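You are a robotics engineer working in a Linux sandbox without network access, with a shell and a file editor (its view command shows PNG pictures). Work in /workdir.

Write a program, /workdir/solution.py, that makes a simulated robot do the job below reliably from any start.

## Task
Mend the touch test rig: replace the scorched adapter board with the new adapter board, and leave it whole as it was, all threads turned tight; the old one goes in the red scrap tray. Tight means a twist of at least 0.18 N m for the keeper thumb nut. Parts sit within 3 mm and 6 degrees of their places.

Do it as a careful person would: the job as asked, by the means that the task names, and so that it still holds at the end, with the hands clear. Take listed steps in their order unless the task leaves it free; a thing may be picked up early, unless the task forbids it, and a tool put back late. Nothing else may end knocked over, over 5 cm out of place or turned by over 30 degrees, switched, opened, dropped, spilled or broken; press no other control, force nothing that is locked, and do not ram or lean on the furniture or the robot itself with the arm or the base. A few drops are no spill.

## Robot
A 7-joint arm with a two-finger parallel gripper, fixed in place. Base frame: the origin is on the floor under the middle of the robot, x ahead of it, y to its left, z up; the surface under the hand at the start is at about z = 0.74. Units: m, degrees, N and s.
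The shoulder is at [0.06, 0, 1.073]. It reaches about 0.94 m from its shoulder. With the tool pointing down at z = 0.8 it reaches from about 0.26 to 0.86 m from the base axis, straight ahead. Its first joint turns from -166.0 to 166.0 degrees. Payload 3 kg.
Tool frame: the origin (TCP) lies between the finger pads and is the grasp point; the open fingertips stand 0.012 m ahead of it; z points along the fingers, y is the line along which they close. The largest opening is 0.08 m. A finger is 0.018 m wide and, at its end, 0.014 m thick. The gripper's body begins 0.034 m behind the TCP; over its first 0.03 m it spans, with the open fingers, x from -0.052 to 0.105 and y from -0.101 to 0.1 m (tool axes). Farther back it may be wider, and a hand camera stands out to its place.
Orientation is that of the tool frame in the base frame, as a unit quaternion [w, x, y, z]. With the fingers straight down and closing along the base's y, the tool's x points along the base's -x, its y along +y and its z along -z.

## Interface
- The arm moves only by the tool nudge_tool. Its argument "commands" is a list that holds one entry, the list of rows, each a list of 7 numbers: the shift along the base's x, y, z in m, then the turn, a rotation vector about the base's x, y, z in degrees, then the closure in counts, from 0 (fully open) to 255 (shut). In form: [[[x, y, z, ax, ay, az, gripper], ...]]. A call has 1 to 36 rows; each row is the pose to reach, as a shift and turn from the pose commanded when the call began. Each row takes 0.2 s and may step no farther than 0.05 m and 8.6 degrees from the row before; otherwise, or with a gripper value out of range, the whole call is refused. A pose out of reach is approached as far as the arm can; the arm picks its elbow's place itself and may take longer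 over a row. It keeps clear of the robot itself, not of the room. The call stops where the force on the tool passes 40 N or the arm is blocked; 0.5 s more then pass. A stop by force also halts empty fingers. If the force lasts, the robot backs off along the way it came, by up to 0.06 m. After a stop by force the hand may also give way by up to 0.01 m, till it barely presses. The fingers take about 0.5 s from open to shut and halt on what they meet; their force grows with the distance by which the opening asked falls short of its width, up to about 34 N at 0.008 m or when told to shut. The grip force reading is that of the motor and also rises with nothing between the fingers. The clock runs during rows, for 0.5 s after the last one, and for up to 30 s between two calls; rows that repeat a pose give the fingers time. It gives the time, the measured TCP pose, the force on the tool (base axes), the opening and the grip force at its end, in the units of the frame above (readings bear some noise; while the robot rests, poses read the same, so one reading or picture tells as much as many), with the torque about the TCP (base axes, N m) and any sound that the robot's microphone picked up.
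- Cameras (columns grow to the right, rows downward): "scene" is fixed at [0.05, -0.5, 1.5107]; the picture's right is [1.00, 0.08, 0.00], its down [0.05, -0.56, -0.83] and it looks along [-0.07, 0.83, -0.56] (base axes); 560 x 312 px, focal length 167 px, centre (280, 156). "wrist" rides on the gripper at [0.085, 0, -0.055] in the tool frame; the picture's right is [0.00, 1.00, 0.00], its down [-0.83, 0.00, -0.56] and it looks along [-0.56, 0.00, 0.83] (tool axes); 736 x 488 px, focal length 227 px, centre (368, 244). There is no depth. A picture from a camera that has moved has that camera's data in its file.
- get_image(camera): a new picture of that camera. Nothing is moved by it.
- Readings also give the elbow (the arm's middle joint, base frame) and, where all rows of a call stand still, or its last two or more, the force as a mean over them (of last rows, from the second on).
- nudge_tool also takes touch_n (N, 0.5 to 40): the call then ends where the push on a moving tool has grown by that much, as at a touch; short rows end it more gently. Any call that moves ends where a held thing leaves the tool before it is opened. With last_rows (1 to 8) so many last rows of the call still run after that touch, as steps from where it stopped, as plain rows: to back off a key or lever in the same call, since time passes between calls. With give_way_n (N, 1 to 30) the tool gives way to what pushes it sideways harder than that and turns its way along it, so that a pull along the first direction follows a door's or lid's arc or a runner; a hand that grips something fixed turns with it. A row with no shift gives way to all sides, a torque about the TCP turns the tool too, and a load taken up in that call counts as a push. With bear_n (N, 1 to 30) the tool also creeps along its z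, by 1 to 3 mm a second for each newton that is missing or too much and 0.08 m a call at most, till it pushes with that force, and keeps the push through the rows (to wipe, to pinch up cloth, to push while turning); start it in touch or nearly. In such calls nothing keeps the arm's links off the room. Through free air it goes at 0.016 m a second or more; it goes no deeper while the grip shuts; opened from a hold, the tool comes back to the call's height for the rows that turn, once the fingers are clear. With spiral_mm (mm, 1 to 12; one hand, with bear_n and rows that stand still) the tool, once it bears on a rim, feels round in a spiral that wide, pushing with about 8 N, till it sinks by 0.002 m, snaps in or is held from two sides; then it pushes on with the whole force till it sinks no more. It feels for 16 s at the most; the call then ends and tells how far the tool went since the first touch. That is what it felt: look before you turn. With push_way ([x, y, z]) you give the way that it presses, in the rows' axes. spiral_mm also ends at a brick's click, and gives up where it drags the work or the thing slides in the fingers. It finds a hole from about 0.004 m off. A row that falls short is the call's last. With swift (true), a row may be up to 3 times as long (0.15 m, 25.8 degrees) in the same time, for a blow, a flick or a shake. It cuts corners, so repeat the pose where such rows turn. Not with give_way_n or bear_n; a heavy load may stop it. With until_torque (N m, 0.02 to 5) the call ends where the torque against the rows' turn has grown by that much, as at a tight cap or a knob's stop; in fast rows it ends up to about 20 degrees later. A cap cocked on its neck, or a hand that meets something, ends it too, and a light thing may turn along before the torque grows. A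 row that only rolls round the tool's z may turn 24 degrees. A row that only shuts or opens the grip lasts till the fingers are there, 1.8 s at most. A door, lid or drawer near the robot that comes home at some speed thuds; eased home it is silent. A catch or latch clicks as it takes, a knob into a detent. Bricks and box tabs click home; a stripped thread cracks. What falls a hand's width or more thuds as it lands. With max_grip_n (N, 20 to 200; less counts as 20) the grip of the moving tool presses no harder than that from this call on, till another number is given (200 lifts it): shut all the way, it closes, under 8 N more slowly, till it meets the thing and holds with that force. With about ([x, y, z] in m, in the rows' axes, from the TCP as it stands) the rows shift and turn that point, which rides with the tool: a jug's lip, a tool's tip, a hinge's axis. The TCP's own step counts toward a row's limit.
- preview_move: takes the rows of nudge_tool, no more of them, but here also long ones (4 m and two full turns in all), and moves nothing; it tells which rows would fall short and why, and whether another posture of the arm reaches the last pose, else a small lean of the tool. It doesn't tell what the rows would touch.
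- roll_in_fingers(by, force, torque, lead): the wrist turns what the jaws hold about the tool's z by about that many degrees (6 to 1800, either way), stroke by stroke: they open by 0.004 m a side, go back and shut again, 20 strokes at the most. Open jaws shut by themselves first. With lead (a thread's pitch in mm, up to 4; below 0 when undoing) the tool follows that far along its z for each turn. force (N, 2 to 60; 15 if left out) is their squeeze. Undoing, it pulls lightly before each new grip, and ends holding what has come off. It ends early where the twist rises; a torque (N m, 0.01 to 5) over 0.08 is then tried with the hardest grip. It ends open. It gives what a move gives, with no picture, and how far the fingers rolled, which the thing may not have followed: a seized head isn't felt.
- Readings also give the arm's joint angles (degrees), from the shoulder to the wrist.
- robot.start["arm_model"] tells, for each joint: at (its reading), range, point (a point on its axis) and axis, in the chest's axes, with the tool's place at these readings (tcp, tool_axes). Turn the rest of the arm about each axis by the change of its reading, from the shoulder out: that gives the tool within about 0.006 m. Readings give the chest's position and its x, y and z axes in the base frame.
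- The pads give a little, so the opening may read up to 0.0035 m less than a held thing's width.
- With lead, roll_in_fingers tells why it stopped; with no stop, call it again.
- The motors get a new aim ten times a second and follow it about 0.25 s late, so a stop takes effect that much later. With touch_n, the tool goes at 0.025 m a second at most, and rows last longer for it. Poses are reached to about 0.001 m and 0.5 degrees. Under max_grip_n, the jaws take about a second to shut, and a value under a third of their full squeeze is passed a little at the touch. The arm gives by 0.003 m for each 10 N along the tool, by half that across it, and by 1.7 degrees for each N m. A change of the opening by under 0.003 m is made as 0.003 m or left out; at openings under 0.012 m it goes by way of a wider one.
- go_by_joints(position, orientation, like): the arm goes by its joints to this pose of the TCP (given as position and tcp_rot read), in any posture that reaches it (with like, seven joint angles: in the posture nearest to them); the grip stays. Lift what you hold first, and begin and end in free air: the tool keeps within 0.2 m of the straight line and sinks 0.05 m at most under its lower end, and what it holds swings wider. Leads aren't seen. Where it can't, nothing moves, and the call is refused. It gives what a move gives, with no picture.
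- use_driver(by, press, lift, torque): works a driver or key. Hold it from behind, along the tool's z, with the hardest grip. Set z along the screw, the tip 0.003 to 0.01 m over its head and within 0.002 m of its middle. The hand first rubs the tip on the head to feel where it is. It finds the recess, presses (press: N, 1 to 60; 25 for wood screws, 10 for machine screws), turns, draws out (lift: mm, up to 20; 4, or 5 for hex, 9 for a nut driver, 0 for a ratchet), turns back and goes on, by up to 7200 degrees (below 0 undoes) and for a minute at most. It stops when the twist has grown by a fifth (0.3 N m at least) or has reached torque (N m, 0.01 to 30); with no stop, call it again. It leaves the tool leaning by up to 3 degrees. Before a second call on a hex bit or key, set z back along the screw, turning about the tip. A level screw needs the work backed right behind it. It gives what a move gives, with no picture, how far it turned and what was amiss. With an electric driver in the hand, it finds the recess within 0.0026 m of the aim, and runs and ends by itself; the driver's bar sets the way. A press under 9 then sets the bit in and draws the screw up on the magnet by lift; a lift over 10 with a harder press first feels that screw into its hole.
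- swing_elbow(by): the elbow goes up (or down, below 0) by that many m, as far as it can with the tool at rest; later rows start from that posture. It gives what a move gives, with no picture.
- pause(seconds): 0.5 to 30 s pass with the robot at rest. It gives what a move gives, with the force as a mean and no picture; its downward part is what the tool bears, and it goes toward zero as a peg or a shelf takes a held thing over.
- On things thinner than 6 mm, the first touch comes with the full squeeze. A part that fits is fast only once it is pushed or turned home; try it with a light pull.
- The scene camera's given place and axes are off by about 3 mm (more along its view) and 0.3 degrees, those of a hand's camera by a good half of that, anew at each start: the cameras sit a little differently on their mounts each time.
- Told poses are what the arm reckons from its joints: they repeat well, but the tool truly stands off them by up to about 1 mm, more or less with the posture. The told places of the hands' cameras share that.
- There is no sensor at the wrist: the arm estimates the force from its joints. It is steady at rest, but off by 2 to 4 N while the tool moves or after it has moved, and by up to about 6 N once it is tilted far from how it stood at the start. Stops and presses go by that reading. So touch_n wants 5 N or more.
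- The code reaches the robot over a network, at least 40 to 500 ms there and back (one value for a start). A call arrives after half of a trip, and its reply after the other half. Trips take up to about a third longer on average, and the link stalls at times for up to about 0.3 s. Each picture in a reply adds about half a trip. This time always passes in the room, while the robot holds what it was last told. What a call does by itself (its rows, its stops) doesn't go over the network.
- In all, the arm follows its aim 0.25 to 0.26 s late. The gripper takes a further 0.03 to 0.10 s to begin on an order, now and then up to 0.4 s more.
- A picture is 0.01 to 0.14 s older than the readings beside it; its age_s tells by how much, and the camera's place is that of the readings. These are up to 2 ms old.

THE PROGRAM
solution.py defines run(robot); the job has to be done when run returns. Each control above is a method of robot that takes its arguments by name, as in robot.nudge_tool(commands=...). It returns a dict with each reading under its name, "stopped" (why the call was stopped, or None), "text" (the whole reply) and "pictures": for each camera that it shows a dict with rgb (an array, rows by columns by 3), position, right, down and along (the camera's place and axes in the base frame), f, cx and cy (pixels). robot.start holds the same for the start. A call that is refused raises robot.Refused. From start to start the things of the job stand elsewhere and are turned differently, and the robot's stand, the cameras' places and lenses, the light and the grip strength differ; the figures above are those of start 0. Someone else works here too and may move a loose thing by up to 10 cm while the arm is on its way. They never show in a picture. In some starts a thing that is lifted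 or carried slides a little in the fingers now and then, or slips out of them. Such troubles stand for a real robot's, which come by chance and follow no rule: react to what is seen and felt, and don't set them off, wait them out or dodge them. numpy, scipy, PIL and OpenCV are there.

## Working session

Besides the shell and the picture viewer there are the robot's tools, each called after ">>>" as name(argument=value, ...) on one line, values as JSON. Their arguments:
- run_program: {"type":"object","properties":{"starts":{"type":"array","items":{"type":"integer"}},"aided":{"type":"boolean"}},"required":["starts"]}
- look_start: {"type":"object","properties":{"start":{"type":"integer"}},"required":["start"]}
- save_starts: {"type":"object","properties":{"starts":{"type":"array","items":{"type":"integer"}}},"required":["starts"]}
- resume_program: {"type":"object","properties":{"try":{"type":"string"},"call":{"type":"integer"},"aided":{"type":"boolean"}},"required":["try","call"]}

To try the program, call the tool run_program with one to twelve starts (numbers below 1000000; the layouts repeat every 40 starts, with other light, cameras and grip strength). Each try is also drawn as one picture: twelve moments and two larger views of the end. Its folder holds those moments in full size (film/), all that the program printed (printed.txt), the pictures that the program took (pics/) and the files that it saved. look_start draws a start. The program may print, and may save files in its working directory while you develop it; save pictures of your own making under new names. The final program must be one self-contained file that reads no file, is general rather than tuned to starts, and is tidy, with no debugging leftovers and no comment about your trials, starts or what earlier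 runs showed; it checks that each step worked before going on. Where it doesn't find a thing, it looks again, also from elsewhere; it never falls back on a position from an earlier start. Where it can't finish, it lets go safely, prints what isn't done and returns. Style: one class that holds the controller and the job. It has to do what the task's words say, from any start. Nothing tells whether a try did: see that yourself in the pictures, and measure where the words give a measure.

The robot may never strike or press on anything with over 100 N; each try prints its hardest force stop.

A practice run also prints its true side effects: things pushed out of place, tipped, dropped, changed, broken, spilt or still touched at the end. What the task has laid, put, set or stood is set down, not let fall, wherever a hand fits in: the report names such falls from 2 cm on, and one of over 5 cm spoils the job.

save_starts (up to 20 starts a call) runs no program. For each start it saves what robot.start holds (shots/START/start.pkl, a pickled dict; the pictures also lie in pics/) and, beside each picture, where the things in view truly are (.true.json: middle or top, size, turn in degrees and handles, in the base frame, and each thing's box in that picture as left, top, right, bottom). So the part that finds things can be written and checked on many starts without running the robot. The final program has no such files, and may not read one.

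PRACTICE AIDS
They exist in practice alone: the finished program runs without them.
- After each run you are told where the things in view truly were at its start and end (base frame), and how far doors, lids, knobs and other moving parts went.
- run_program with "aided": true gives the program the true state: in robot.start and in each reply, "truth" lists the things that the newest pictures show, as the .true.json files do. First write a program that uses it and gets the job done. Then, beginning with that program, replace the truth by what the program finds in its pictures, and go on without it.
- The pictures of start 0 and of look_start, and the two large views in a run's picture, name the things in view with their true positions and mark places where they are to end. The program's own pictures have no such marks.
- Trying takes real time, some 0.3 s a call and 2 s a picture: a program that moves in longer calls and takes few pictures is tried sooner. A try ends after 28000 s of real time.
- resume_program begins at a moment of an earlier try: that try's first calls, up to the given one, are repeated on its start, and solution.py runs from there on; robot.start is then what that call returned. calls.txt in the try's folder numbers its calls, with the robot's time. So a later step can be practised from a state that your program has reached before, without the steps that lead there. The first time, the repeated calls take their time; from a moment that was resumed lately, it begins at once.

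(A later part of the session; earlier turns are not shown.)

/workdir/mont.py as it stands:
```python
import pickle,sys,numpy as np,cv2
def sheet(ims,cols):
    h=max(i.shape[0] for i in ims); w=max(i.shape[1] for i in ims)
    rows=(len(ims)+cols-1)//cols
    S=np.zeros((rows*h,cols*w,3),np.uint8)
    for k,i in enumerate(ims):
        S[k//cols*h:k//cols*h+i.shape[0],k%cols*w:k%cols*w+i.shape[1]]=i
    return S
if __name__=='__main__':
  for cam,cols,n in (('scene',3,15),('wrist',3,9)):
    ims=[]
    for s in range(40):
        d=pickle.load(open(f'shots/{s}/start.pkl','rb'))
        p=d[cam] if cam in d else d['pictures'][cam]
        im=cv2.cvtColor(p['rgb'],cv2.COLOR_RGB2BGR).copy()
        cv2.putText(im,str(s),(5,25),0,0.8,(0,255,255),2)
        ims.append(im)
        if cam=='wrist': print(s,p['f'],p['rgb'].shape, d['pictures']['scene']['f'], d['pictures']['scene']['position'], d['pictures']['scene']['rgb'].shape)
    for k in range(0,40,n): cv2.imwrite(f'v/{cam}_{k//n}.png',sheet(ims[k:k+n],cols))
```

>>> run_program(starts=[0], aided=true)

```text
start 0: the program ran to its end; ended at 33 s after 26 calls; force stops 0; side effects: none; picture: runs/004_start0/film.png
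truly, at the start (base frame, m): new adapter board middle [0.606, 0.488, 0.749], turned -41.0 degrees; keeper bar middle [0.664, 0.062, 0.786], turned -90.0 degrees; keeper thumb nut middle [0.664, 0.061, 0.798], turned -90.0 degrees; clear guard middle [0.664, 0.085, 0.802], turned -90.0 degrees; scorched adapter board middle [0.664, 0.105, 0.785], turned -90.0 degrees; red scrap tray top [0.654, -0.2, 0.744], turned -90.0 degrees
truly, at the end (base frame, m): new adapter board middle [0.606, 0.488, 0.749], turned -41.0 degrees; keeper bar middle [0.664, 0.062, 0.786], turned -90.0 degrees; clear guard middle [0.664, 0.085, 0.802], turned -90.0 degrees; scorched adapter board middle [0.664, 0.105, 0.785], turned -90.0 degrees; red scrap tray top [0.654, -0.2, 0.744], turned -90.0 degrees; test rig leaflet middle [0.912, 0.165, 0.873], turned -107.0 degrees
 [0.0, 1.0, 0.0], [0.0, 0.0, 1.0]]
['stopped', 'text', 'clock', 'position', 'tcp_rot', 'ft_force', 'ft_torque', 'grip_width', 'gripper_force', 'joint angles', 'elbow', "joints allow a turn about the tool's z of", 'chest position', 'chest axes', 'truth', 'pictures'] []
taken ['stopped', 'text', 'taken', 'truth', 'pictures']
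clock: 28.6
position: [0.6051, 0.4877, 0.8992]
tcp_rot: [-0.001, -0.003, 1.0, -0.003]
ft_force: [-0.2, -0.8, -1.4]
ft_torque: [0.28, -0.13, 0.04]
grip_width: 0.08
gripper_force: 0.1
joint angles: [23.0, 46.7, 25.9, 78.8, -21.8, 59.8, 52.5]
elbow: [0.3039, 0.143, 1.2359]
joints allow a turn about the tool's z of: [80.0, -270.0]
chest position: [0.0001, 0.0001, 1.0729]
chest axes: [[1.0, 0.0001, 0.0], [-0.0001, 1.0, 0.0], [0.0, 0.0, 1.0]]
['stopped', 'text', 'clock', 'position', 'tcp_rot', 'ft_force', 'ft_torque', 'grip_width', 'gripper_force', 'joint angles', 'elbow', "joints allow a turn about the tool's z of", 'chest position', 'chest axes', 'truth', 'pictures'] []
taken ['stopped', 'text', 'taken', 'truth', 'pictures']
clock: 30.2
position: [0.6068, 0.4883, 0.8013]
tcp_rot: [0.001, -0.002, 1.0, 0.0]
ft_force: [-1.4, 0.1, -1.0]
ft_torque: [0.1, -0.2, 0.02]
grip_width: 0.08
gripper_force: 0.1
joint angles: [25.2, 55.6, 22.4, 77.6, -23.8, 51.4, 53.4]
elbow: [0.322, 0.158, 1.189]
joints allow a turn about the tool's z of: [90.0, -280.0]
chest position: [-0.0, 0.0001, 1.0729]
chest axes: [[1.0, 0.0, 0.0001], [0.0, 1.0, 0.0], [-0.0001, 0.0, 1.0]]
['stopped', 'text', 'clock', 'position', 'tcp_rot', 'ft_force', 'ft_torque', 'grip_width', 'gripper_force', 'joint angles', 'elbow', "joints allow a turn about the tool's z of", 'chest position', 'chest axes', 'truth', 'pictures'] []
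taken ['stopped', 'text', 'taken', 'truth', 'pictures']
clock: 32.5
position: [0.6055, 0.4885, 0.7994]
tcp_rot: [-0.002, -0.423, 0.906, 0.001]
ft_force: [-0.4, -0.8, -1.9]
ft_torque: [0.34, 0.12, 0.06]
grip_width: 0.08
gripper_force: 0.0
joint angles: [19.0, 58.6, 31.5, 76.9, -33.2, 54.0, 7.9]
elbow: [0.3361, 0.1409, 1.178]
joints allow a turn about the tool's z of: [140.0, -230.0]
chest position: [0.0001, 0.0001, 1.0729]
chest axes: [[1.0, 0.0, 0.0], [0.0, 1.0, 0.0], [0.0, 0.0, 1.0]]
['stopped', 'text', 'clock', 'position', 'tcp_rot', 'ft_force', 'ft_torque', 'grip_width', 'gripper_force', 'joint angles', 'elbow', "joints allow a turn about the tool's z of", 'chest position', 'chest axes', 'truth', 'pictures'] []
taken ['stopped', 'text', 'taken', 'truth', 'pictures']
```

```bash
cd /workdir; head -40 runs/004_start0/printed.txt; ls runs/004_start0 runs/004_start0/*/; cat runs/004_start0/calls.txt | head -5; grep -E "^position|^tcp_rot" runs/004_start0/printed.txt | paste - -
```

```text
/workdir/runs/004_start0 ['.link', 'solution.py', 'printed.txt', 'pics'] True 3.13.15 (main, Aug  5 2026, 12:25:43) [GCC 15.3.0]
clock: 3.2
position: [0.5999, 0.1489, 1.0496]
tcp_rot: [-0.001, 0.0, 1.0, 0.0]
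ft_force: [-0.7, -0.9, -0.4]
ft_torque: [0.28, -0.09, 0.17]
grip_width: 0.08
gripper_force: 0.2
joint angles: [35.4, 3.5, -20.3, 117.7, 1.5, 59.1, 14.4]
elbow: [0.1552, 0.033, 1.3839]
joints allow a turn about the tool's z of: [100.0, -220.0]
chest position: [0.0001, 0.0001, 1.0729]
chest axes: [[1.0, -0.0001, 0.0], [0.0001, 1.0, 0.0], [0.0, 0.0, 1.0]]
['stopped', 'text', 'clock', 'position', 'tcp_rot', 'ft_force', 'ft_torque', 'grip_width', 'gripper_force', 'joint angles', 'elbow', "joints allow a turn about the tool's z of", 'chest position', 'chest axes', 'truth', 'pictures'] []
clock: 5.8
position: [0.7008, 0.15, 1.0207]
tcp_rot: [0.384, 0.0, 0.924, 0.001]
ft_force: [-2.8, 0.9, 1.2]
ft_torque: [0.11, -0.13, -0.07]
grip_width: 0.08
gripper_force: 0.0
joint angles: [52.0, 17.1, -44.8, 126.4, -38.1, -4.2, 52.5]
elbow: [0.1969, 0.082, 1.3581]
joints allow a turn about the tool's z of: [160.0, -290.0]
chest position: [0.0001, 0.0001, 1.0729]
chest axes: [[1.0, 0.0, 0.0], [0.0, 1.0, 0.0], [0.0, 0.0, 1.0]]
['stopped', 'text', 'clock', 'position', 'tcp_rot', 'ft_force', 'ft_torque', 'grip_width', 'gripper_force', 'joint angles', 'elbow', "joints allow a turn about the tool's z of", 'chest position', 'chest axes', 'truth', 'pictures'] []
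taken ['stopped', 'text', 'taken', 'truth', 'pictures']
clock: 7.4
position: [0.7192, 0.0507, 1.019]
tcp_rot: [0.423, -0.002, 0.906, 0.002]
ft_force: [-0.7, 0.7, -2.6]
ft_torque: [0.03, -0.27, 0.06]
grip_width: 0.08
gripper_force: 0.1
joint angles: [37.6, 19.6, -42.3, 126.9, -41.1, -16.6, 48.0]
elbow: [0.2232, 0.0558, 1.35]
joints allow a turn about the tool's z of: [200.0, -300.0]
chest position: [0.0001, 0.0002, 1.0729]
chest axes: [[1.0, 0.0, 0.0], [0.0, 1.0, -0.0001], [0.0, 0.0001, 1.0]]
runs/004_start0:
calls.txt
film
film.png
pics
printed.txt
solution.py

runs/004_start0/film/:
00_0s.png
01_6s.png
02_6s.png
03_12s.png
04_12s.png
05_17s.png
06_17s.png
07_25s.png
08_25s.png
09_30s.png
10_30s.png
11_33s.png

runs/004_start0/pics/:
000_scene.json
000_scene.png
000_wrist.json
000_wrist.png
004_wrist.json
004_wrist.png
006_wrist.json
006_wrist.png
008_wrist.json
008_wrist.png
011_wrist.json
011_wrist.png
013_wrist.json
013_wrist.png
015_wrist.json
015_wrist.png
018_wrist.json
018_wrist.png
021_wrist.json
021_wrist.png
024_wrist.json
024_wrist.png
026_wrist.json
026_wrist.png
028_wrist.json
028_wrist.png
031_wrist.json
031_wrist.png
1 3.2 s nudge_tool
2 5.8 s nudge_tool
3 6.0 s get_image
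4 7.4 s nudge_tool
5 7.5 s get_image
position: [0.5999, 0.1489, 1.0496]	tcp_rot: [-0.001, 0.0, 1.0, 0.0]
position: [0.7008, 0.15, 1.0207]	tcp_rot: [0.384, 0.0, 0.924, 0.001]
position: [0.7192, 0.0507, 1.019]	tcp_rot: [0.423, -0.002, 0.906, 0.002]
position: [0.7206, 0.22, 1.0206]	tcp_rot: [0.422, 0.002, 0.907, -0.004]
position: [0.6995, 0.2203, 0.9206]	tcp_rot: [0.383, 0.001, 0.924, 0.001]
position: [0.7002, 0.0805, 0.9202]	tcp_rot: [0.383, 0.001, 0.924, 0.002]
position: [0.6638, 0.0855, 0.9202]	tcp_rot: [0.002, -0.003, 1.0, -0.001]
position: [0.6646, 0.085, 0.8596]	tcp_rot: [-0.003, 0.002, 1.0, -0.002]
position: [0.663, 0.0845, 0.8998]	tcp_rot: [0.001, -0.002, 1.0, 0.003]
position: [0.664, 0.0848, 0.8999]	tcp_rot: [0.0, -0.501, 0.866, -0.002]
position: [0.6647, 0.085, 0.8999]	tcp_rot: [0.001, 0.504, 0.864, 0.002]
position: [0.6051, 0.4877, 0.8992]	tcp_rot: [-0.001, -0.003, 1.0, -0.003]
position: [0.6068, 0.4883, 0.8013]	tcp_rot: [0.001, -0.002, 1.0, 0.0]
position: [0.6055, 0.4885, 0.7994]	tcp_rot: [-0.002, -0.423, 0.906, 0.001]
```

View /workdir/runs/004_start0/film.png

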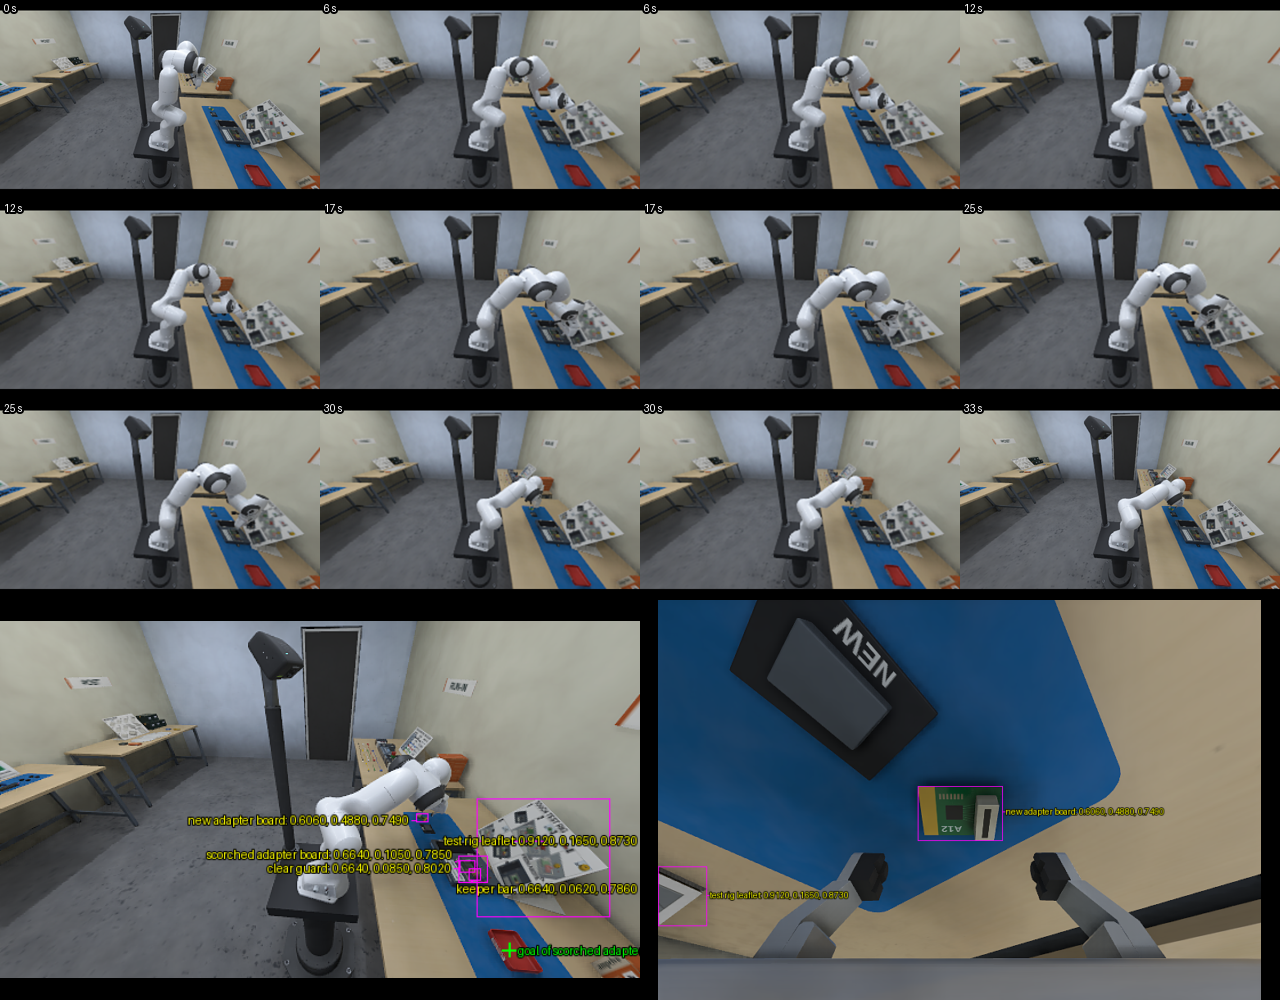

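```bash
cd /workdir; python3 -c "
import cv2,numpy as np
from mont import sheet
d='runs/004_start0/pics/'
ims=[cv2.resize(cv2.rotate(cv2.imread(d+f'{k:03d}_wrist.png'),cv2.ROTATE_180)[60:,60:-60],None,fx=1.6,fy=1.6,interpolation=cv2.INTER_CUBIC) for k in (6,8,11,13)]
cv2.imwrite('v/a.png',sheet(ims,2))
ims=[cv2.resize(cv2.rotate(cv2.imread(d+f'{k:03d}_wrist.png'),cv2.ROTATE_180)[130:400,180:-180],None,fx=2.5,fy=2.5,interpolation=cv2.INTER_CUBIC) for k in (15,18,21,24)]
cv2.imwrite('v/b.png',sheet(ims,2))
"
```

```text
(no output)
```

View /workdir/v/a.png

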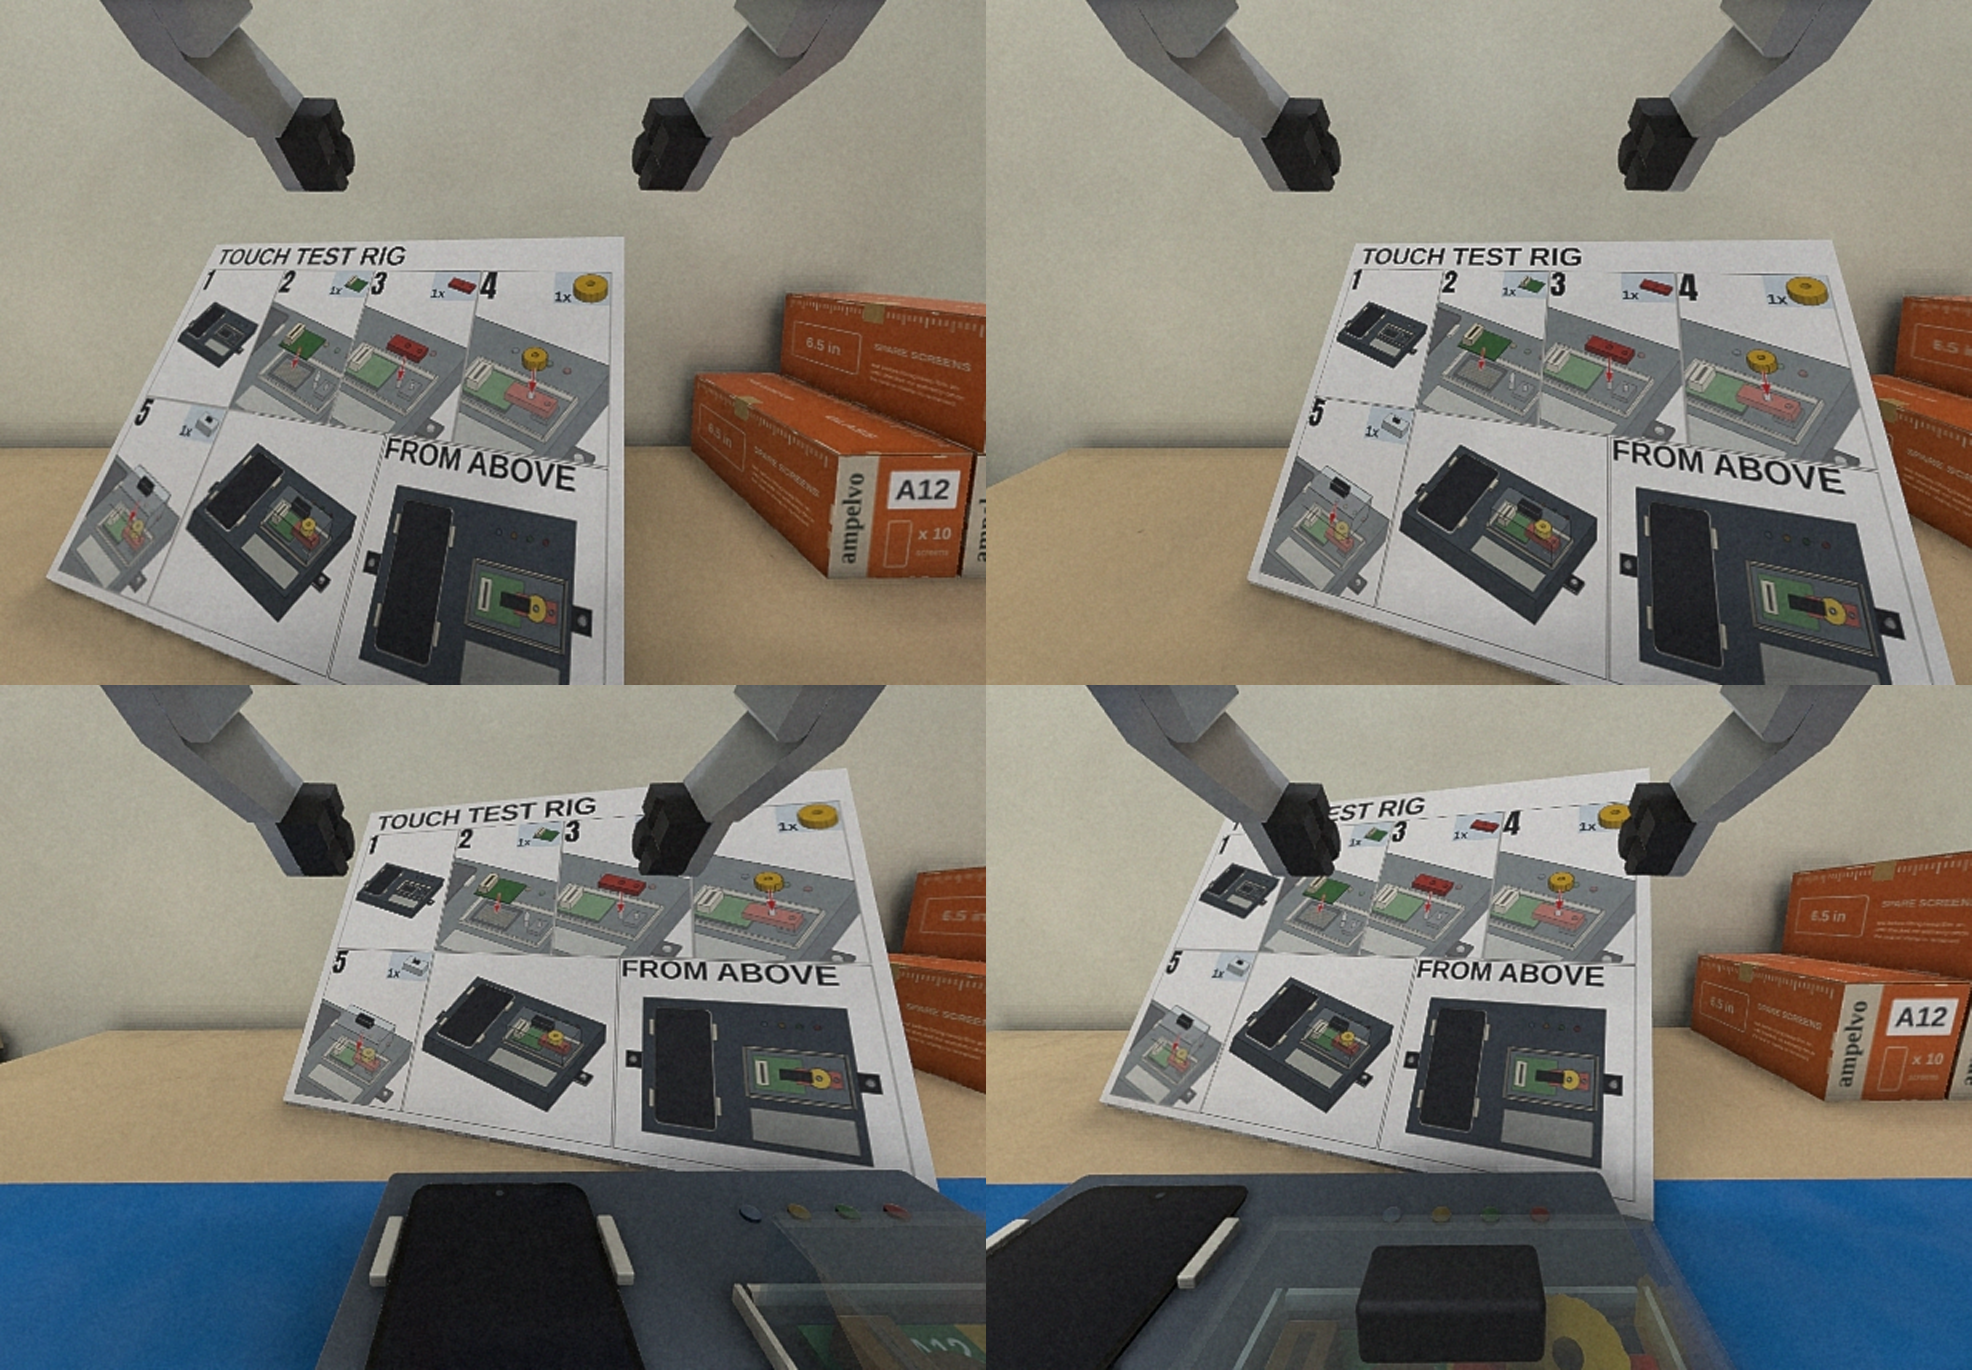

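View /workdir/v/b.png

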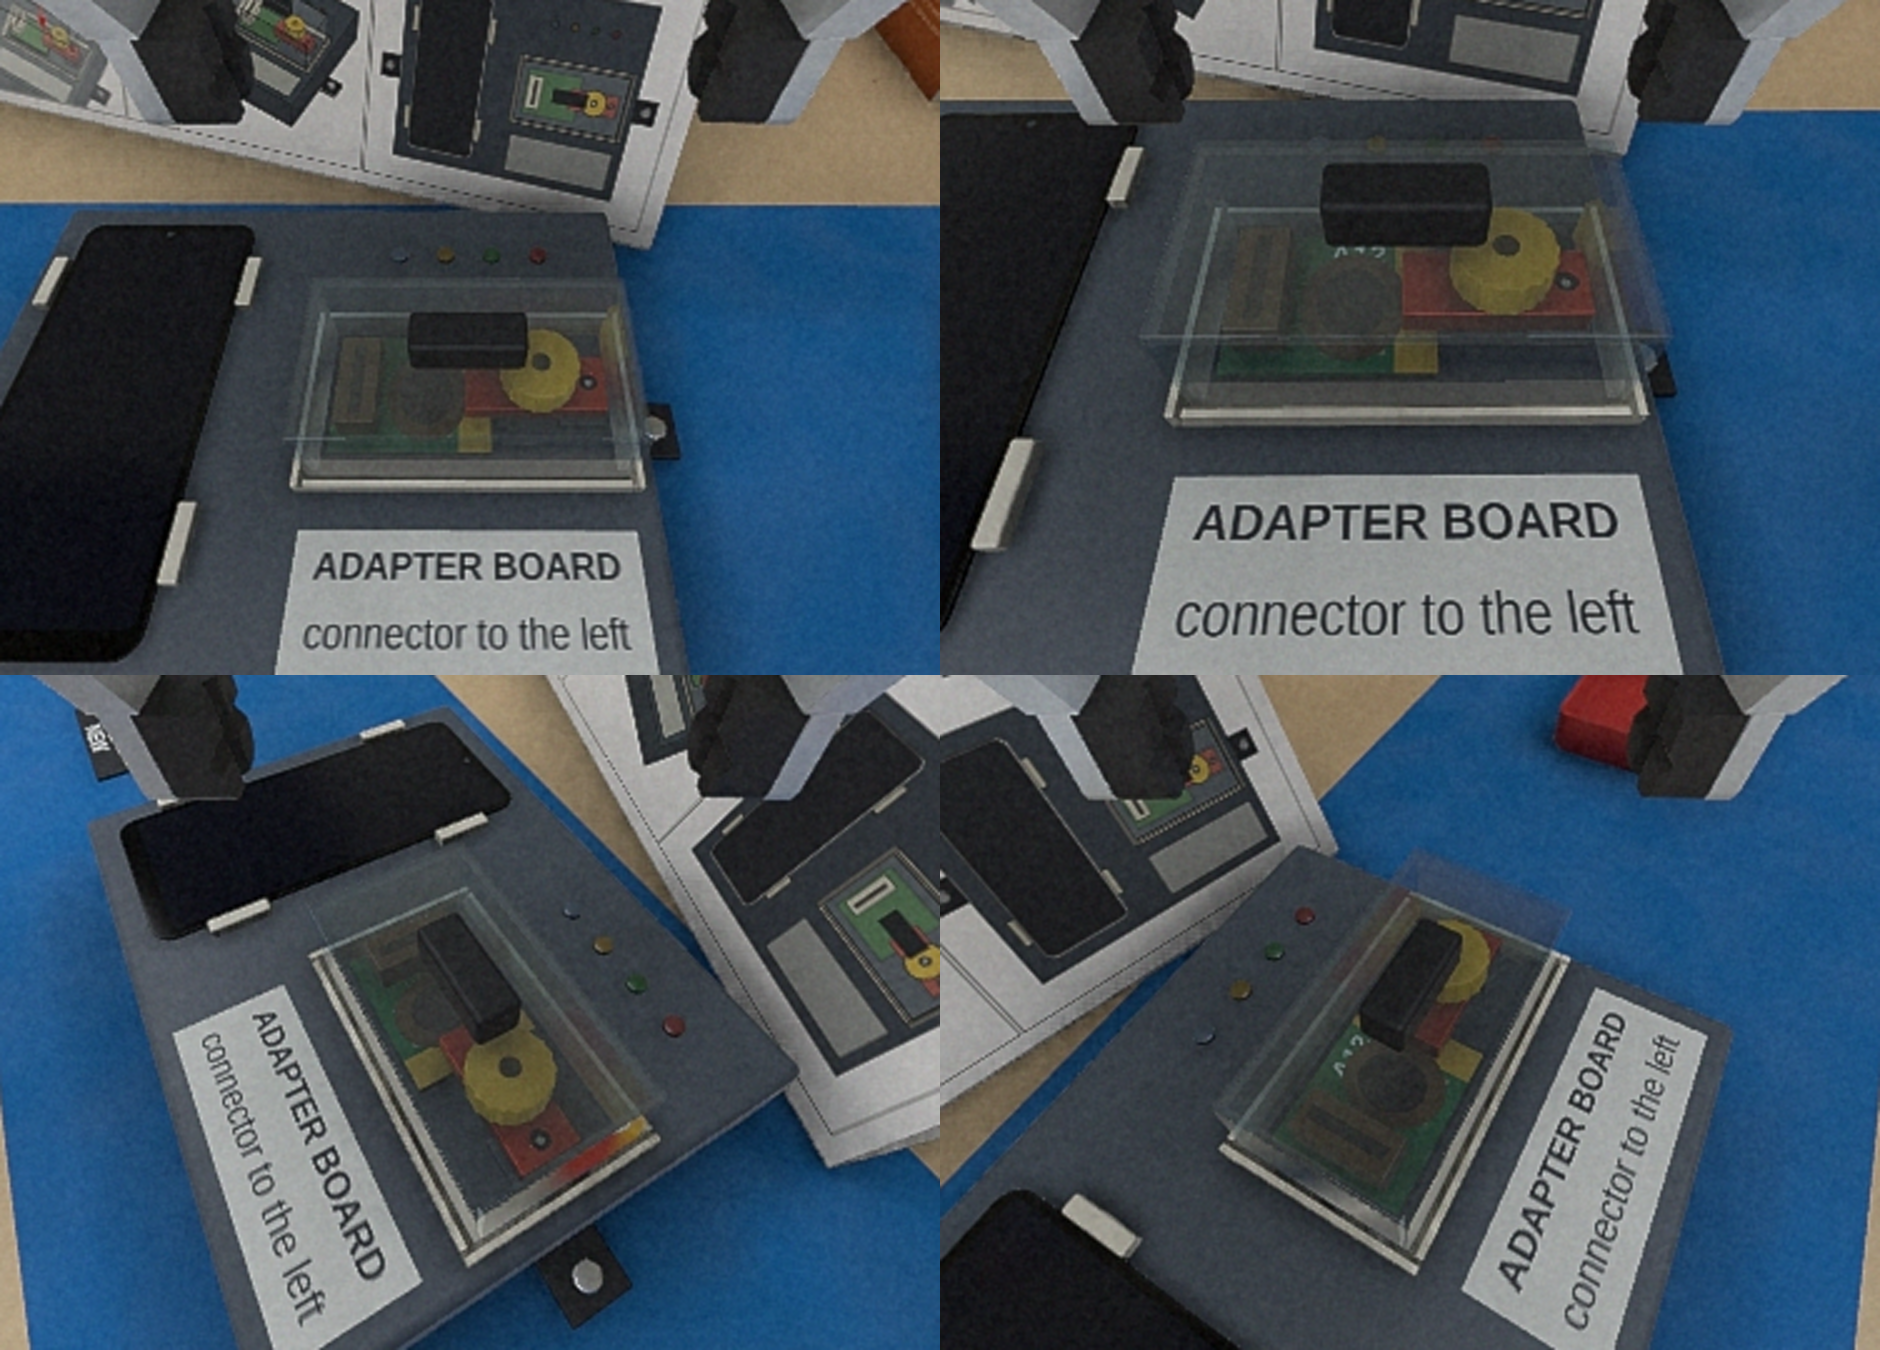

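```bash
cd /workdir; python3 -c "
import cv2,numpy as np
from mont import sheet
d='runs/004_start0/pics/'
ims=[cv2.resize(cv2.rotate(cv2.imread(d+f'{k:03d}_wrist.png'),cv2.ROTATE_180)[180:330,280:-256],None,fx=4,fy=4,interpolation=cv2.INTER_CUBIC) for k in (28,31)]
ims+=[cv2.resize(cv2.rotate(cv2.imread(d+f'{k:03d}_wrist.png'),cv2.ROTATE_180)[220:340,320:520],None,fx=4,fy=4,interpolation=cv2.INTER_CUBIC) for k in (8,)]
ims+=[cv2.resize(cv2.rotate(cv2.imread(d+f'{k:03d}_wrist.png'),cv2.ROTATE_180)[220:340,210:410],None,fx=4,fy=4,interpolation=cv2.INTER_CUBIC) for k in (6,)]
cv2.imwrite('v/a.png',sheet(ims,2))
"; cat runs/004_start0/pics/018_wrist.json
```

```text
{"position": [0.5796, 0.0857, 0.9154], "right": [0.0025, 1.0, -0.0027], "down": [0.8324, -0.0007, 0.5542], "along": [0.5541, -0.0036, -0.8324], "f": 226.8, "cx": 368.0, "cy": 244.0, "age_s": 0.042}
```

View /workdir/v/a.png

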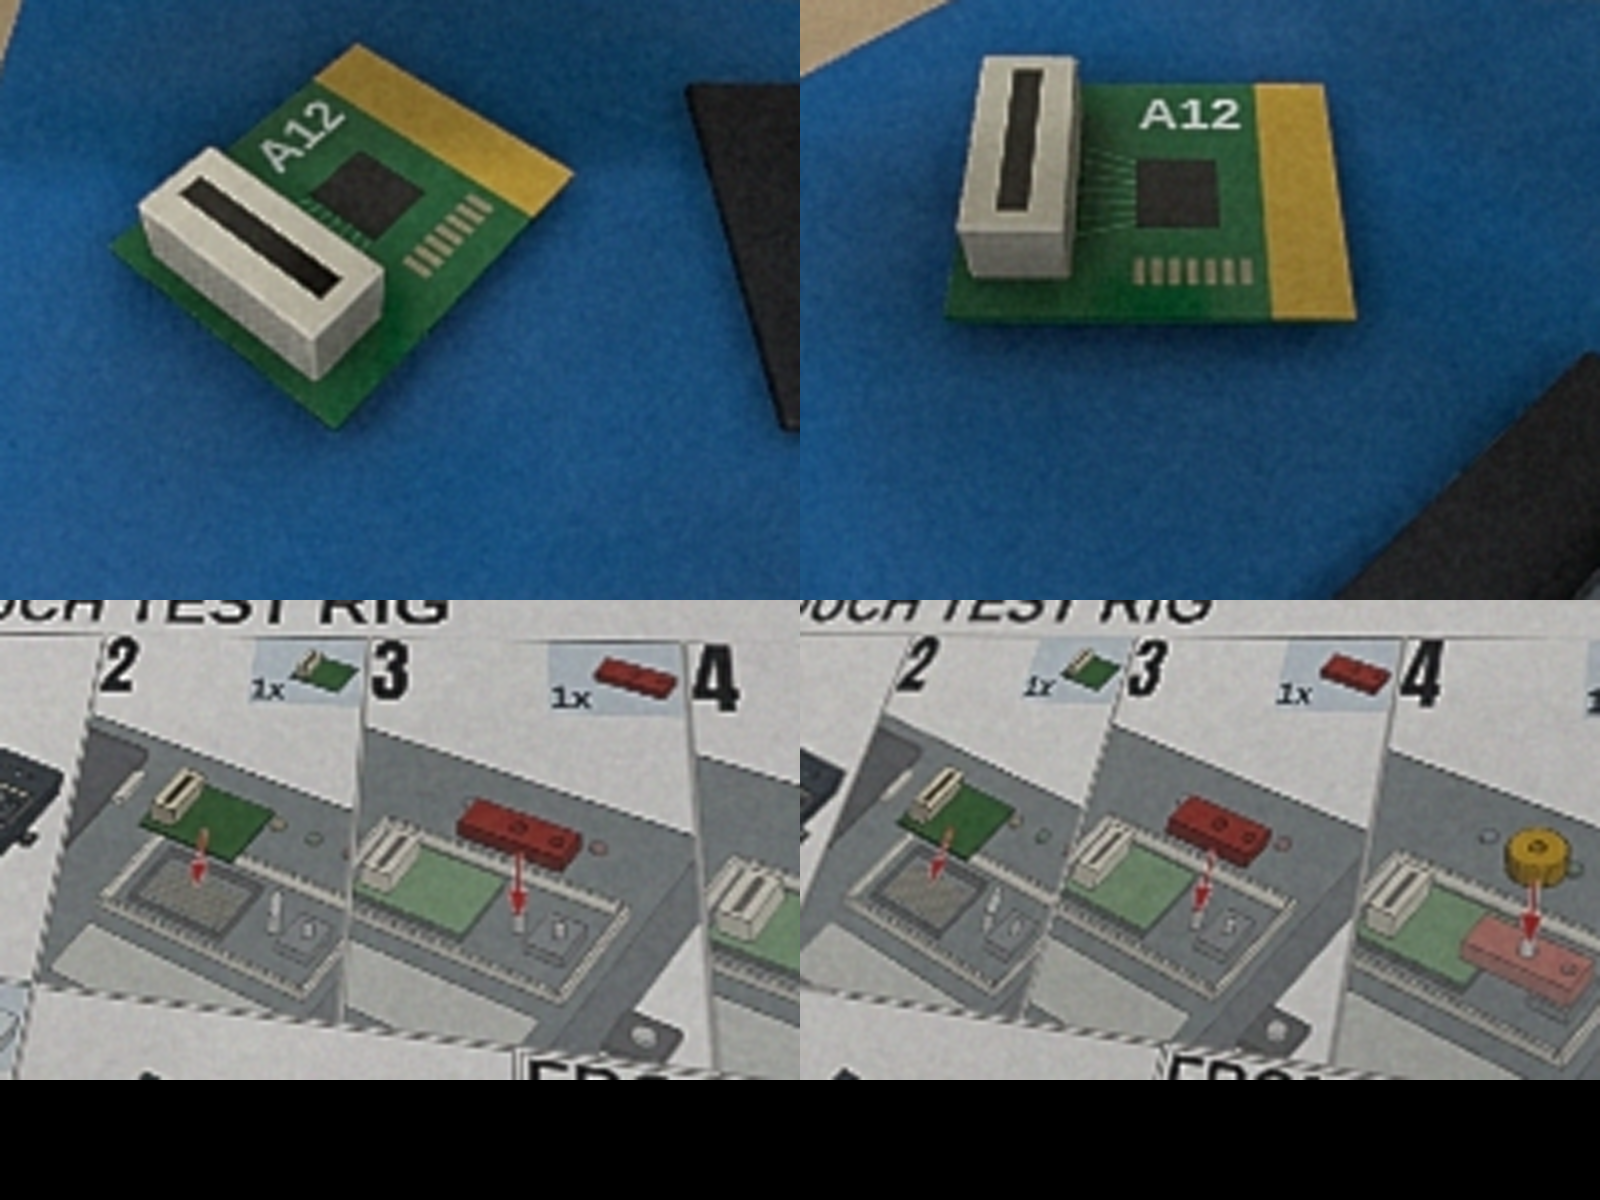

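```bash
cd /workdir; cat > tools.py <<'E'
import cv2,json,numpy as np,glob,os
from mont import sheet
def load(path):
    p=json.load(open(path.replace('.png','.json')))
    for k in ('position','right','down','along'): p[k]=np.array(p[k])
    p['rgb']=cv2.cvtColor(cv2.imread(path),cv2.COLOR_BGR2RGB)
    return p
def proj(p,P):
    d=np.asarray(P,float)-p['position']
    z=d@p['along']
    return np.stack([p['cx']+p['f']*(d@p['right'])/z,p['cy']+p['f']*(d@p['down'])/z],-1)
def ortho(p,c,z,w,h,res=0.0002,grid=0.01,off=-0.5,gain=1.0):
    """top view, up = +x, left = +y"""
    W=int(w/res);H=int(h/res)
    u,v=np.meshgrid(np.arange(W),np.arange(H))
    P=np.stack([c[0]-(v-H/2)*res,c[1]-(u-W/2)*res,np.full(u.shape,z)],-1)
    q=(proj(p,P)+off).astype(np.float32)
    im=cv2.remap(p['rgb'],q[...,0],q[...,1],cv2.INTER_CUBIC)[...,::-1].copy()
    im=np.clip(im*gain,0,255).astype(np.uint8)
    if grid:
        for k in range(-30,31):
            x=int(W/2+k*grid/res); y=int(H/2+k*grid/res)
            if 0<=x<W: im[::6,x]=(255,255,0); cv2.putText(im,str(int(round(-k*grid*1000))),(x+2,12),0,0.4,(0,255,255),1)
            if 0<=y<H: im[y,::6]=(255,255,0); cv2.putText(im,str(int(round(-k*grid*1000))),(2,y-2),0,0.4,(0,255,255),1)
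    return im
E
python3 -c "
from tools import *
d='runs/004_start0/pics/'
ims=[ortho(load(d+f'{k:03d}_wrist.png'),(0.664,0.085),0.827,0.08,0.06,0.00015,gain=2) for k in (18,21,24)]
ims+=[ortho(load(d+f'{k:03d}_wrist.png'),(0.64,0.085),0.776,0.16,0.16,0.0003,gain=1.5) for k in (15,21,24)]
cv2.imwrite('v/a.png',sheet(ims,3))
"
```

```text
(no output)
```

View /workdir/v/a.png

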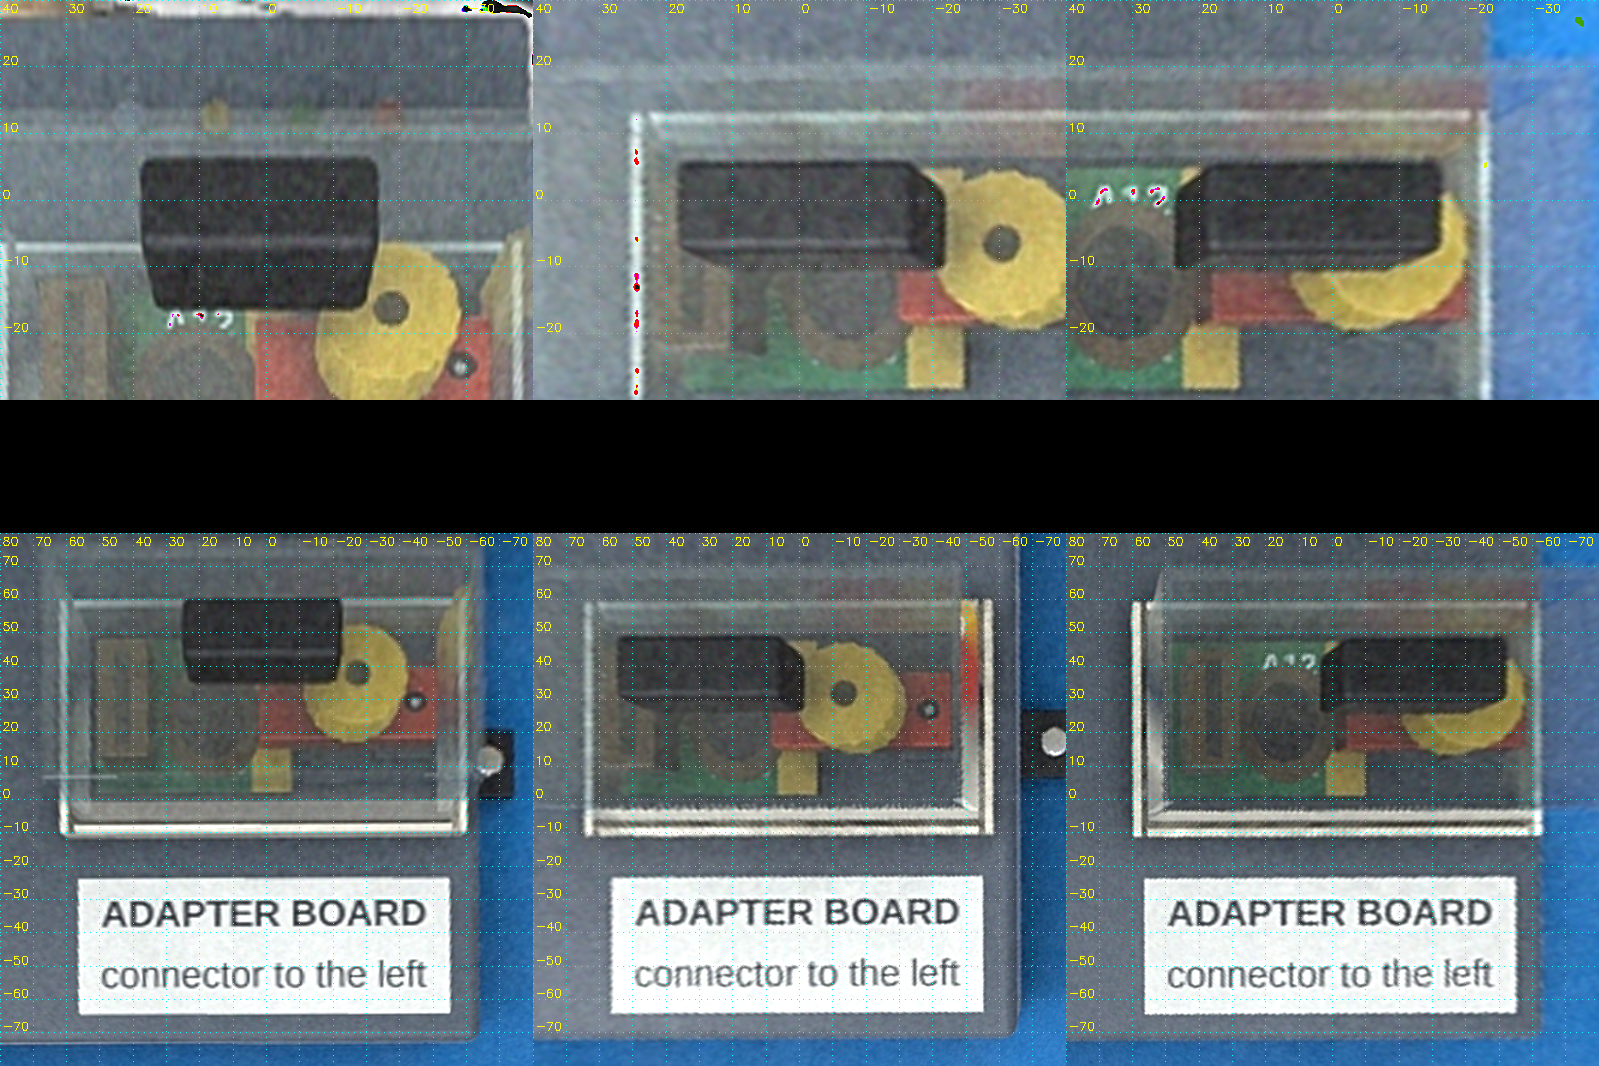

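```bash
cd /workdir; cat > dev.py <<'E'
import numpy as np, os, sys, pickle
from scipy.spatial.transform import Rotation as Rot
def R_of(q): return Rot.from_quat([q[1],q[2],q[3],q[0]]).as_matrix()
DOWN=np.array([[-1,0,0],[0,1,0],[0,0,-1.]])
def ori(yaw,pitch=0):
    return Rot.from_euler('z',yaw,degrees=True).as_matrix()@Rot.from_euler('y',pitch,degrees=True).as_matrix()@DOWN
def counts(w): return float(np.clip(255*(1-w/0.08),0,255))
class C:
    def __init__(s,robot,g=0):
        s.r=robot; s.last=robot.start; s.g=g; s.sync(); s.n=0
    def sync(s):
        s.p=np.array(s.last['position']); s.R=R_of(s.last['tcp_rot'])
    def show(s,tag):
        l=s.last; e=Rot.from_matrix(R_of(l['tcp_rot'])@DOWN.T).as_euler('zyx',degrees=True)
        known=('clock','position','tcp_rot','ft_force','ft_torque','grip_width','gripper_force','joint angles','elbow','chest','joints allow')
        extra=[x for x in l['text'].split('\n') if not x.startswith(known)]
        print(f"{tag:10s} t={l['clock']} p={l['position']} e={np.round(e,1)} F={l['ft_force']} T={l['ft_torque']} w={l['grip_width']} gf={l['gripper_force']} j7={l['joint angles'][6]}",l['stopped'] or '',extra or '')
    def rows(s,rows,tag='rows',**kw):
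        s.last=s.r.nudge_tool(commands=[[[float(x) for x in r] for r in rows]],**kw)
        s.p=s.p+np.array(rows[-1][:3]); s.R=Rot.from_rotvec(rows[-1][3:6],degrees=True).as_matrix()@s.R
        if s.last['stopped'] or 'bear_n' in kw: s.sync()
        s.show(tag)
    def move(s,p,R=None,step=0.035,tag='move',hold=0,**kw):
        R=s.R if R is None else R
        d=np.array(p)-s.p; rv=Rot.from_matrix(R@s.R.T).as_rotvec(degrees=True)
        n=int(max(1,np.ceil(np.linalg.norm(d)/step),np.ceil(np.linalg.norm(rv)/8)))
        rows=[[*(d*k/n),*(rv*k/n),s.g] for k in range(1,n+1)]
        s.rows(rows+rows[-1:]*hold,tag,**kw)
    def grip(s,w,**kw):
        s.g=counts(w); s.rows([[0,0,0,0,0,0,s.g]]*2,'grip',**kw)
    def pic(s,name=None):
        r=s.r.get_image(camera='wrist'); s.n+=1
        p=r['pictures']['wrist']
        pickle.dump(dict(pic=p,last={k:v for k,v in s.last.items() if k not in('pictures',)},truth=r.get('truth')),open(f'pic_{s.n:02d}_{name or ""}.pkl','wb'))
        return r
    def truth(s,r):
        t=r['truth']
        for x in (t['things'] if isinstance(t,dict) else t): print('    ',{k:v for k,v in x.items() if k!='box'})
    def roll(s,**kw):
        s.last=s.r.roll_in_fingers(**kw); s.sync(); s.show('roll')
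E
cat > solution.py <<'E'
import sys; sys.path.insert(0,'/workdir')
from dev import *
def run(robot):
    c=C(robot)
    c.move([0.664,0.085,0.95],ori(0)); c.pic('far')
    c.move([0.664,0.085,0.87],ori(0)); c.pic('guard')
    c.grip(0.055)
    c.move([0.664,0.085,0.827],step=0.01,touch_n=8); c.pic('guard_open')
    c.grip(0.0); c.pic('guard_held')
    c.move([0.664,0.085,0.835],step=0.002)
    c.move([0.664,0.085,0.89],step=0.01); c.truth(c.pic('guard_up'))
    c.move([0.48,0.085,0.89]); c.pic('guard_up2')
    c.move([0.48,0.085,0.80],step=0.02)
    c.move([0.48,0.085,0.785],step=0.002,touch_n=6)
    c.grip(0.06)
    c.move([0.48,0.085,0.87]); c.truth(c.pic('guard_down'))
    c.move([0.664,0.085,0.87]); c.grip(0.08); c.pic('open')
    for y in (0,60,-60):
        c.move([0.664,0.085,0.83],ori(y)); c.pic('open')
    c.move([0.664,0.061,0.83],ori(0)); c.pic('nut')
    c.grip(0.04)
    c.move([0.664,0.061,0.805],step=0.004,touch_n=8); c.pic('nut_open')
    c.grip(0.0); c.pic('nut_held')
    c.roll(by=-180,force=30,lead=-1.0); c.truth(c.pic('nut_r1'))
    c.roll(by=-360,force=30,lead=-1.0); c.truth(c.pic('nut_r2'))
E
```

```text
(no output)
```

>>> run_program(starts=[0], aided=true)

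```text
start 0: the program ran to its end; ended at 86 s after 39 calls; force stops 0; side effects: none; picture: runs/005_start0/film.png
truly, at the start (base frame, m): new adapter board middle [0.606, 0.488, 0.749], turned -41.0 degrees; keeper bar middle [0.664, 0.062, 0.786], turned -90.0 degrees; keeper thumb nut middle [0.664, 0.061, 0.798], turned -90.0 degrees; clear guard middle [0.664, 0.085, 0.802], turned -90.0 degrees; scorched adapter board middle [0.664, 0.105, 0.785], turned -90.0 degrees; red scrap tray top [0.654, -0.2, 0.744], turned -90.0 degrees
truly, at the end (base frame, m): new adapter board middle [0.606, 0.488, 0.749], turned -41.0 degrees; keeper bar middle [0.664, 0.062, 0.786], turned -90.0 degrees; keeper thumb nut middle [0.664, 0.061, 0.8], turned 91.0 degrees; clear guard middle [0.48, 0.084, 0.765], turned -90.0 degrees; scorched adapter board middle [0.664, 0.105, 0.785], turned -90.0 degrees; red scrap tray top [0.654, -0.2, 0.744], turned -90.0 degrees; test rig leaflet middle [0.912, 0.165, 0.873], turned -107.0 degrees; red scrap tray middle [0.654, -0.2, 0.752], turned -90.0 degrees
, 'centre': [0.606, 0.488, 0.749], 'size': [0.056, 0.044, 0.018], 'yaw': -41.0, 'tilt': 0, 'foot_top_z': [0.74, 0.758]}
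     {'name': 'keeper bar', 'centre': [0.664, 0.062, 0.786], 'size': [0.049, 0.02, 0.009], 'yaw': -90.0, 'tilt': 0, 'foot_top_z': [0.782, 0.791]}
     {'name': 'keeper thumb nut', 'centre': [0.664, 0.061, 0.799], 'size': [0.026, 0.026, 0.015], 'yaw': 90.0, 'tilt': 0, 'foot_top_z': [0.791, 0.806]}
     {'name': 'clear guard', 'centre': [0.48, 0.084, 0.765], 'size': [0.108, 0.058, 0.051], 'yaw': -90.0, 'tilt': 0, 'foot_top_z': [0.74, 0.791]}
     {'name': 'scorched adapter board', 'centre': [0.664, 0.105, 0.785], 'size': [0.056, 0.044, 0.018], 'yaw': -90.0, 'tilt': 0, 'foot_top_z': [0.776, 0.794]}
     {'name': 'red scrap tray', 'top': [0.654, -0.2, 0.744], 'size': [0.104, 0.084], 'yaw': -90.0}
     {'name': 'test rig leaflet', 'centre': [0.912, 0.165, 0.873], 'size': [0.42, 0.193, 0.265], 'yaw': -107.0, 'tilt': 0, 'foot_top_z': [0.74, 1.005]}
     {'name': 'red scrap tray', 'centre': [0.654, -0.2, 0.752], 'size': [0.11, 0.09, 0.025], 'yaw': -90.0, 'tilt': 0, 'foot_top_z': [0.74, 0.765]}
roll       t=86.1 p=[0.6637, 0.062, 0.8076] e=[-1.794e+02 -1.000e-01  1.000e-01] F=[-0.3, 0.3, -2.0] T=[0.24, 0.03, -0.12] w=0.0402 gf=0.0 j7=-157.4  ['mean force: [-0.31, 0.18, -2.08]', 'fingers rolled: -360.0', 'strokes: 3']
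     {'name': 'new adapter board', 'centre': [0.606, 0.488, 0.749], 'size': [0.056, 0.044, 0.018], 'yaw': -41.0, 'tilt': 0, 'foot_top_z': [0.74, 0.758]}
     {'name': 'keeper bar', 'centre': [0.664, 0.062, 0.786], 'size': [0.049, 0.02, 0.009], 'yaw': -90.0, 'tilt': 0, 'foot_top_z': [0.782, 0.791]}
     {'name': 'keeper thumb nut', 'centre': [0.664, 0.061, 0.8], 'size': [0.026, 0.026, 0.015], 'yaw': 91.0, 'tilt': 0, 'foot_top_z': [0.792, 0.807]}
     {'name': 'clear guard', 'centre': [0.48, 0.084, 0.765], 'size': [0.108, 0.058, 0.051], 'yaw': -90.0, 'tilt': 0, 'foot_top_z': [0.74, 0.791]}
     {'name': 'scorched adapter board', 'centre': [0.664, 0.105, 0.785], 'size': [0.056, 0.044, 0.018], 'yaw': -90.0, 'tilt': 0, 'foot_top_z': [0.776, 0.794]}
     {'name': 'red scrap tray', 'top': [0.654, -0.2, 0.744], 'size': [0.104, 0.084], 'yaw': -90.0}
     {'name': 'test rig leaflet', 'centre': [0.912, 0.165, 0.873], 'size': [0.42, 0.193, 0.265], 'yaw': -107.0, 'tilt': 0, 'foot_top_z': [0.74, 1.005]}
     {'name': 'red scrap tray', 'centre': [0.654, -0.2, 0.752], 'size': [0.11, 0.09, 0.025], 'yaw': -90.0, 'tilt': 0, 'foot_top_z': [0.74, 0.765]}
```

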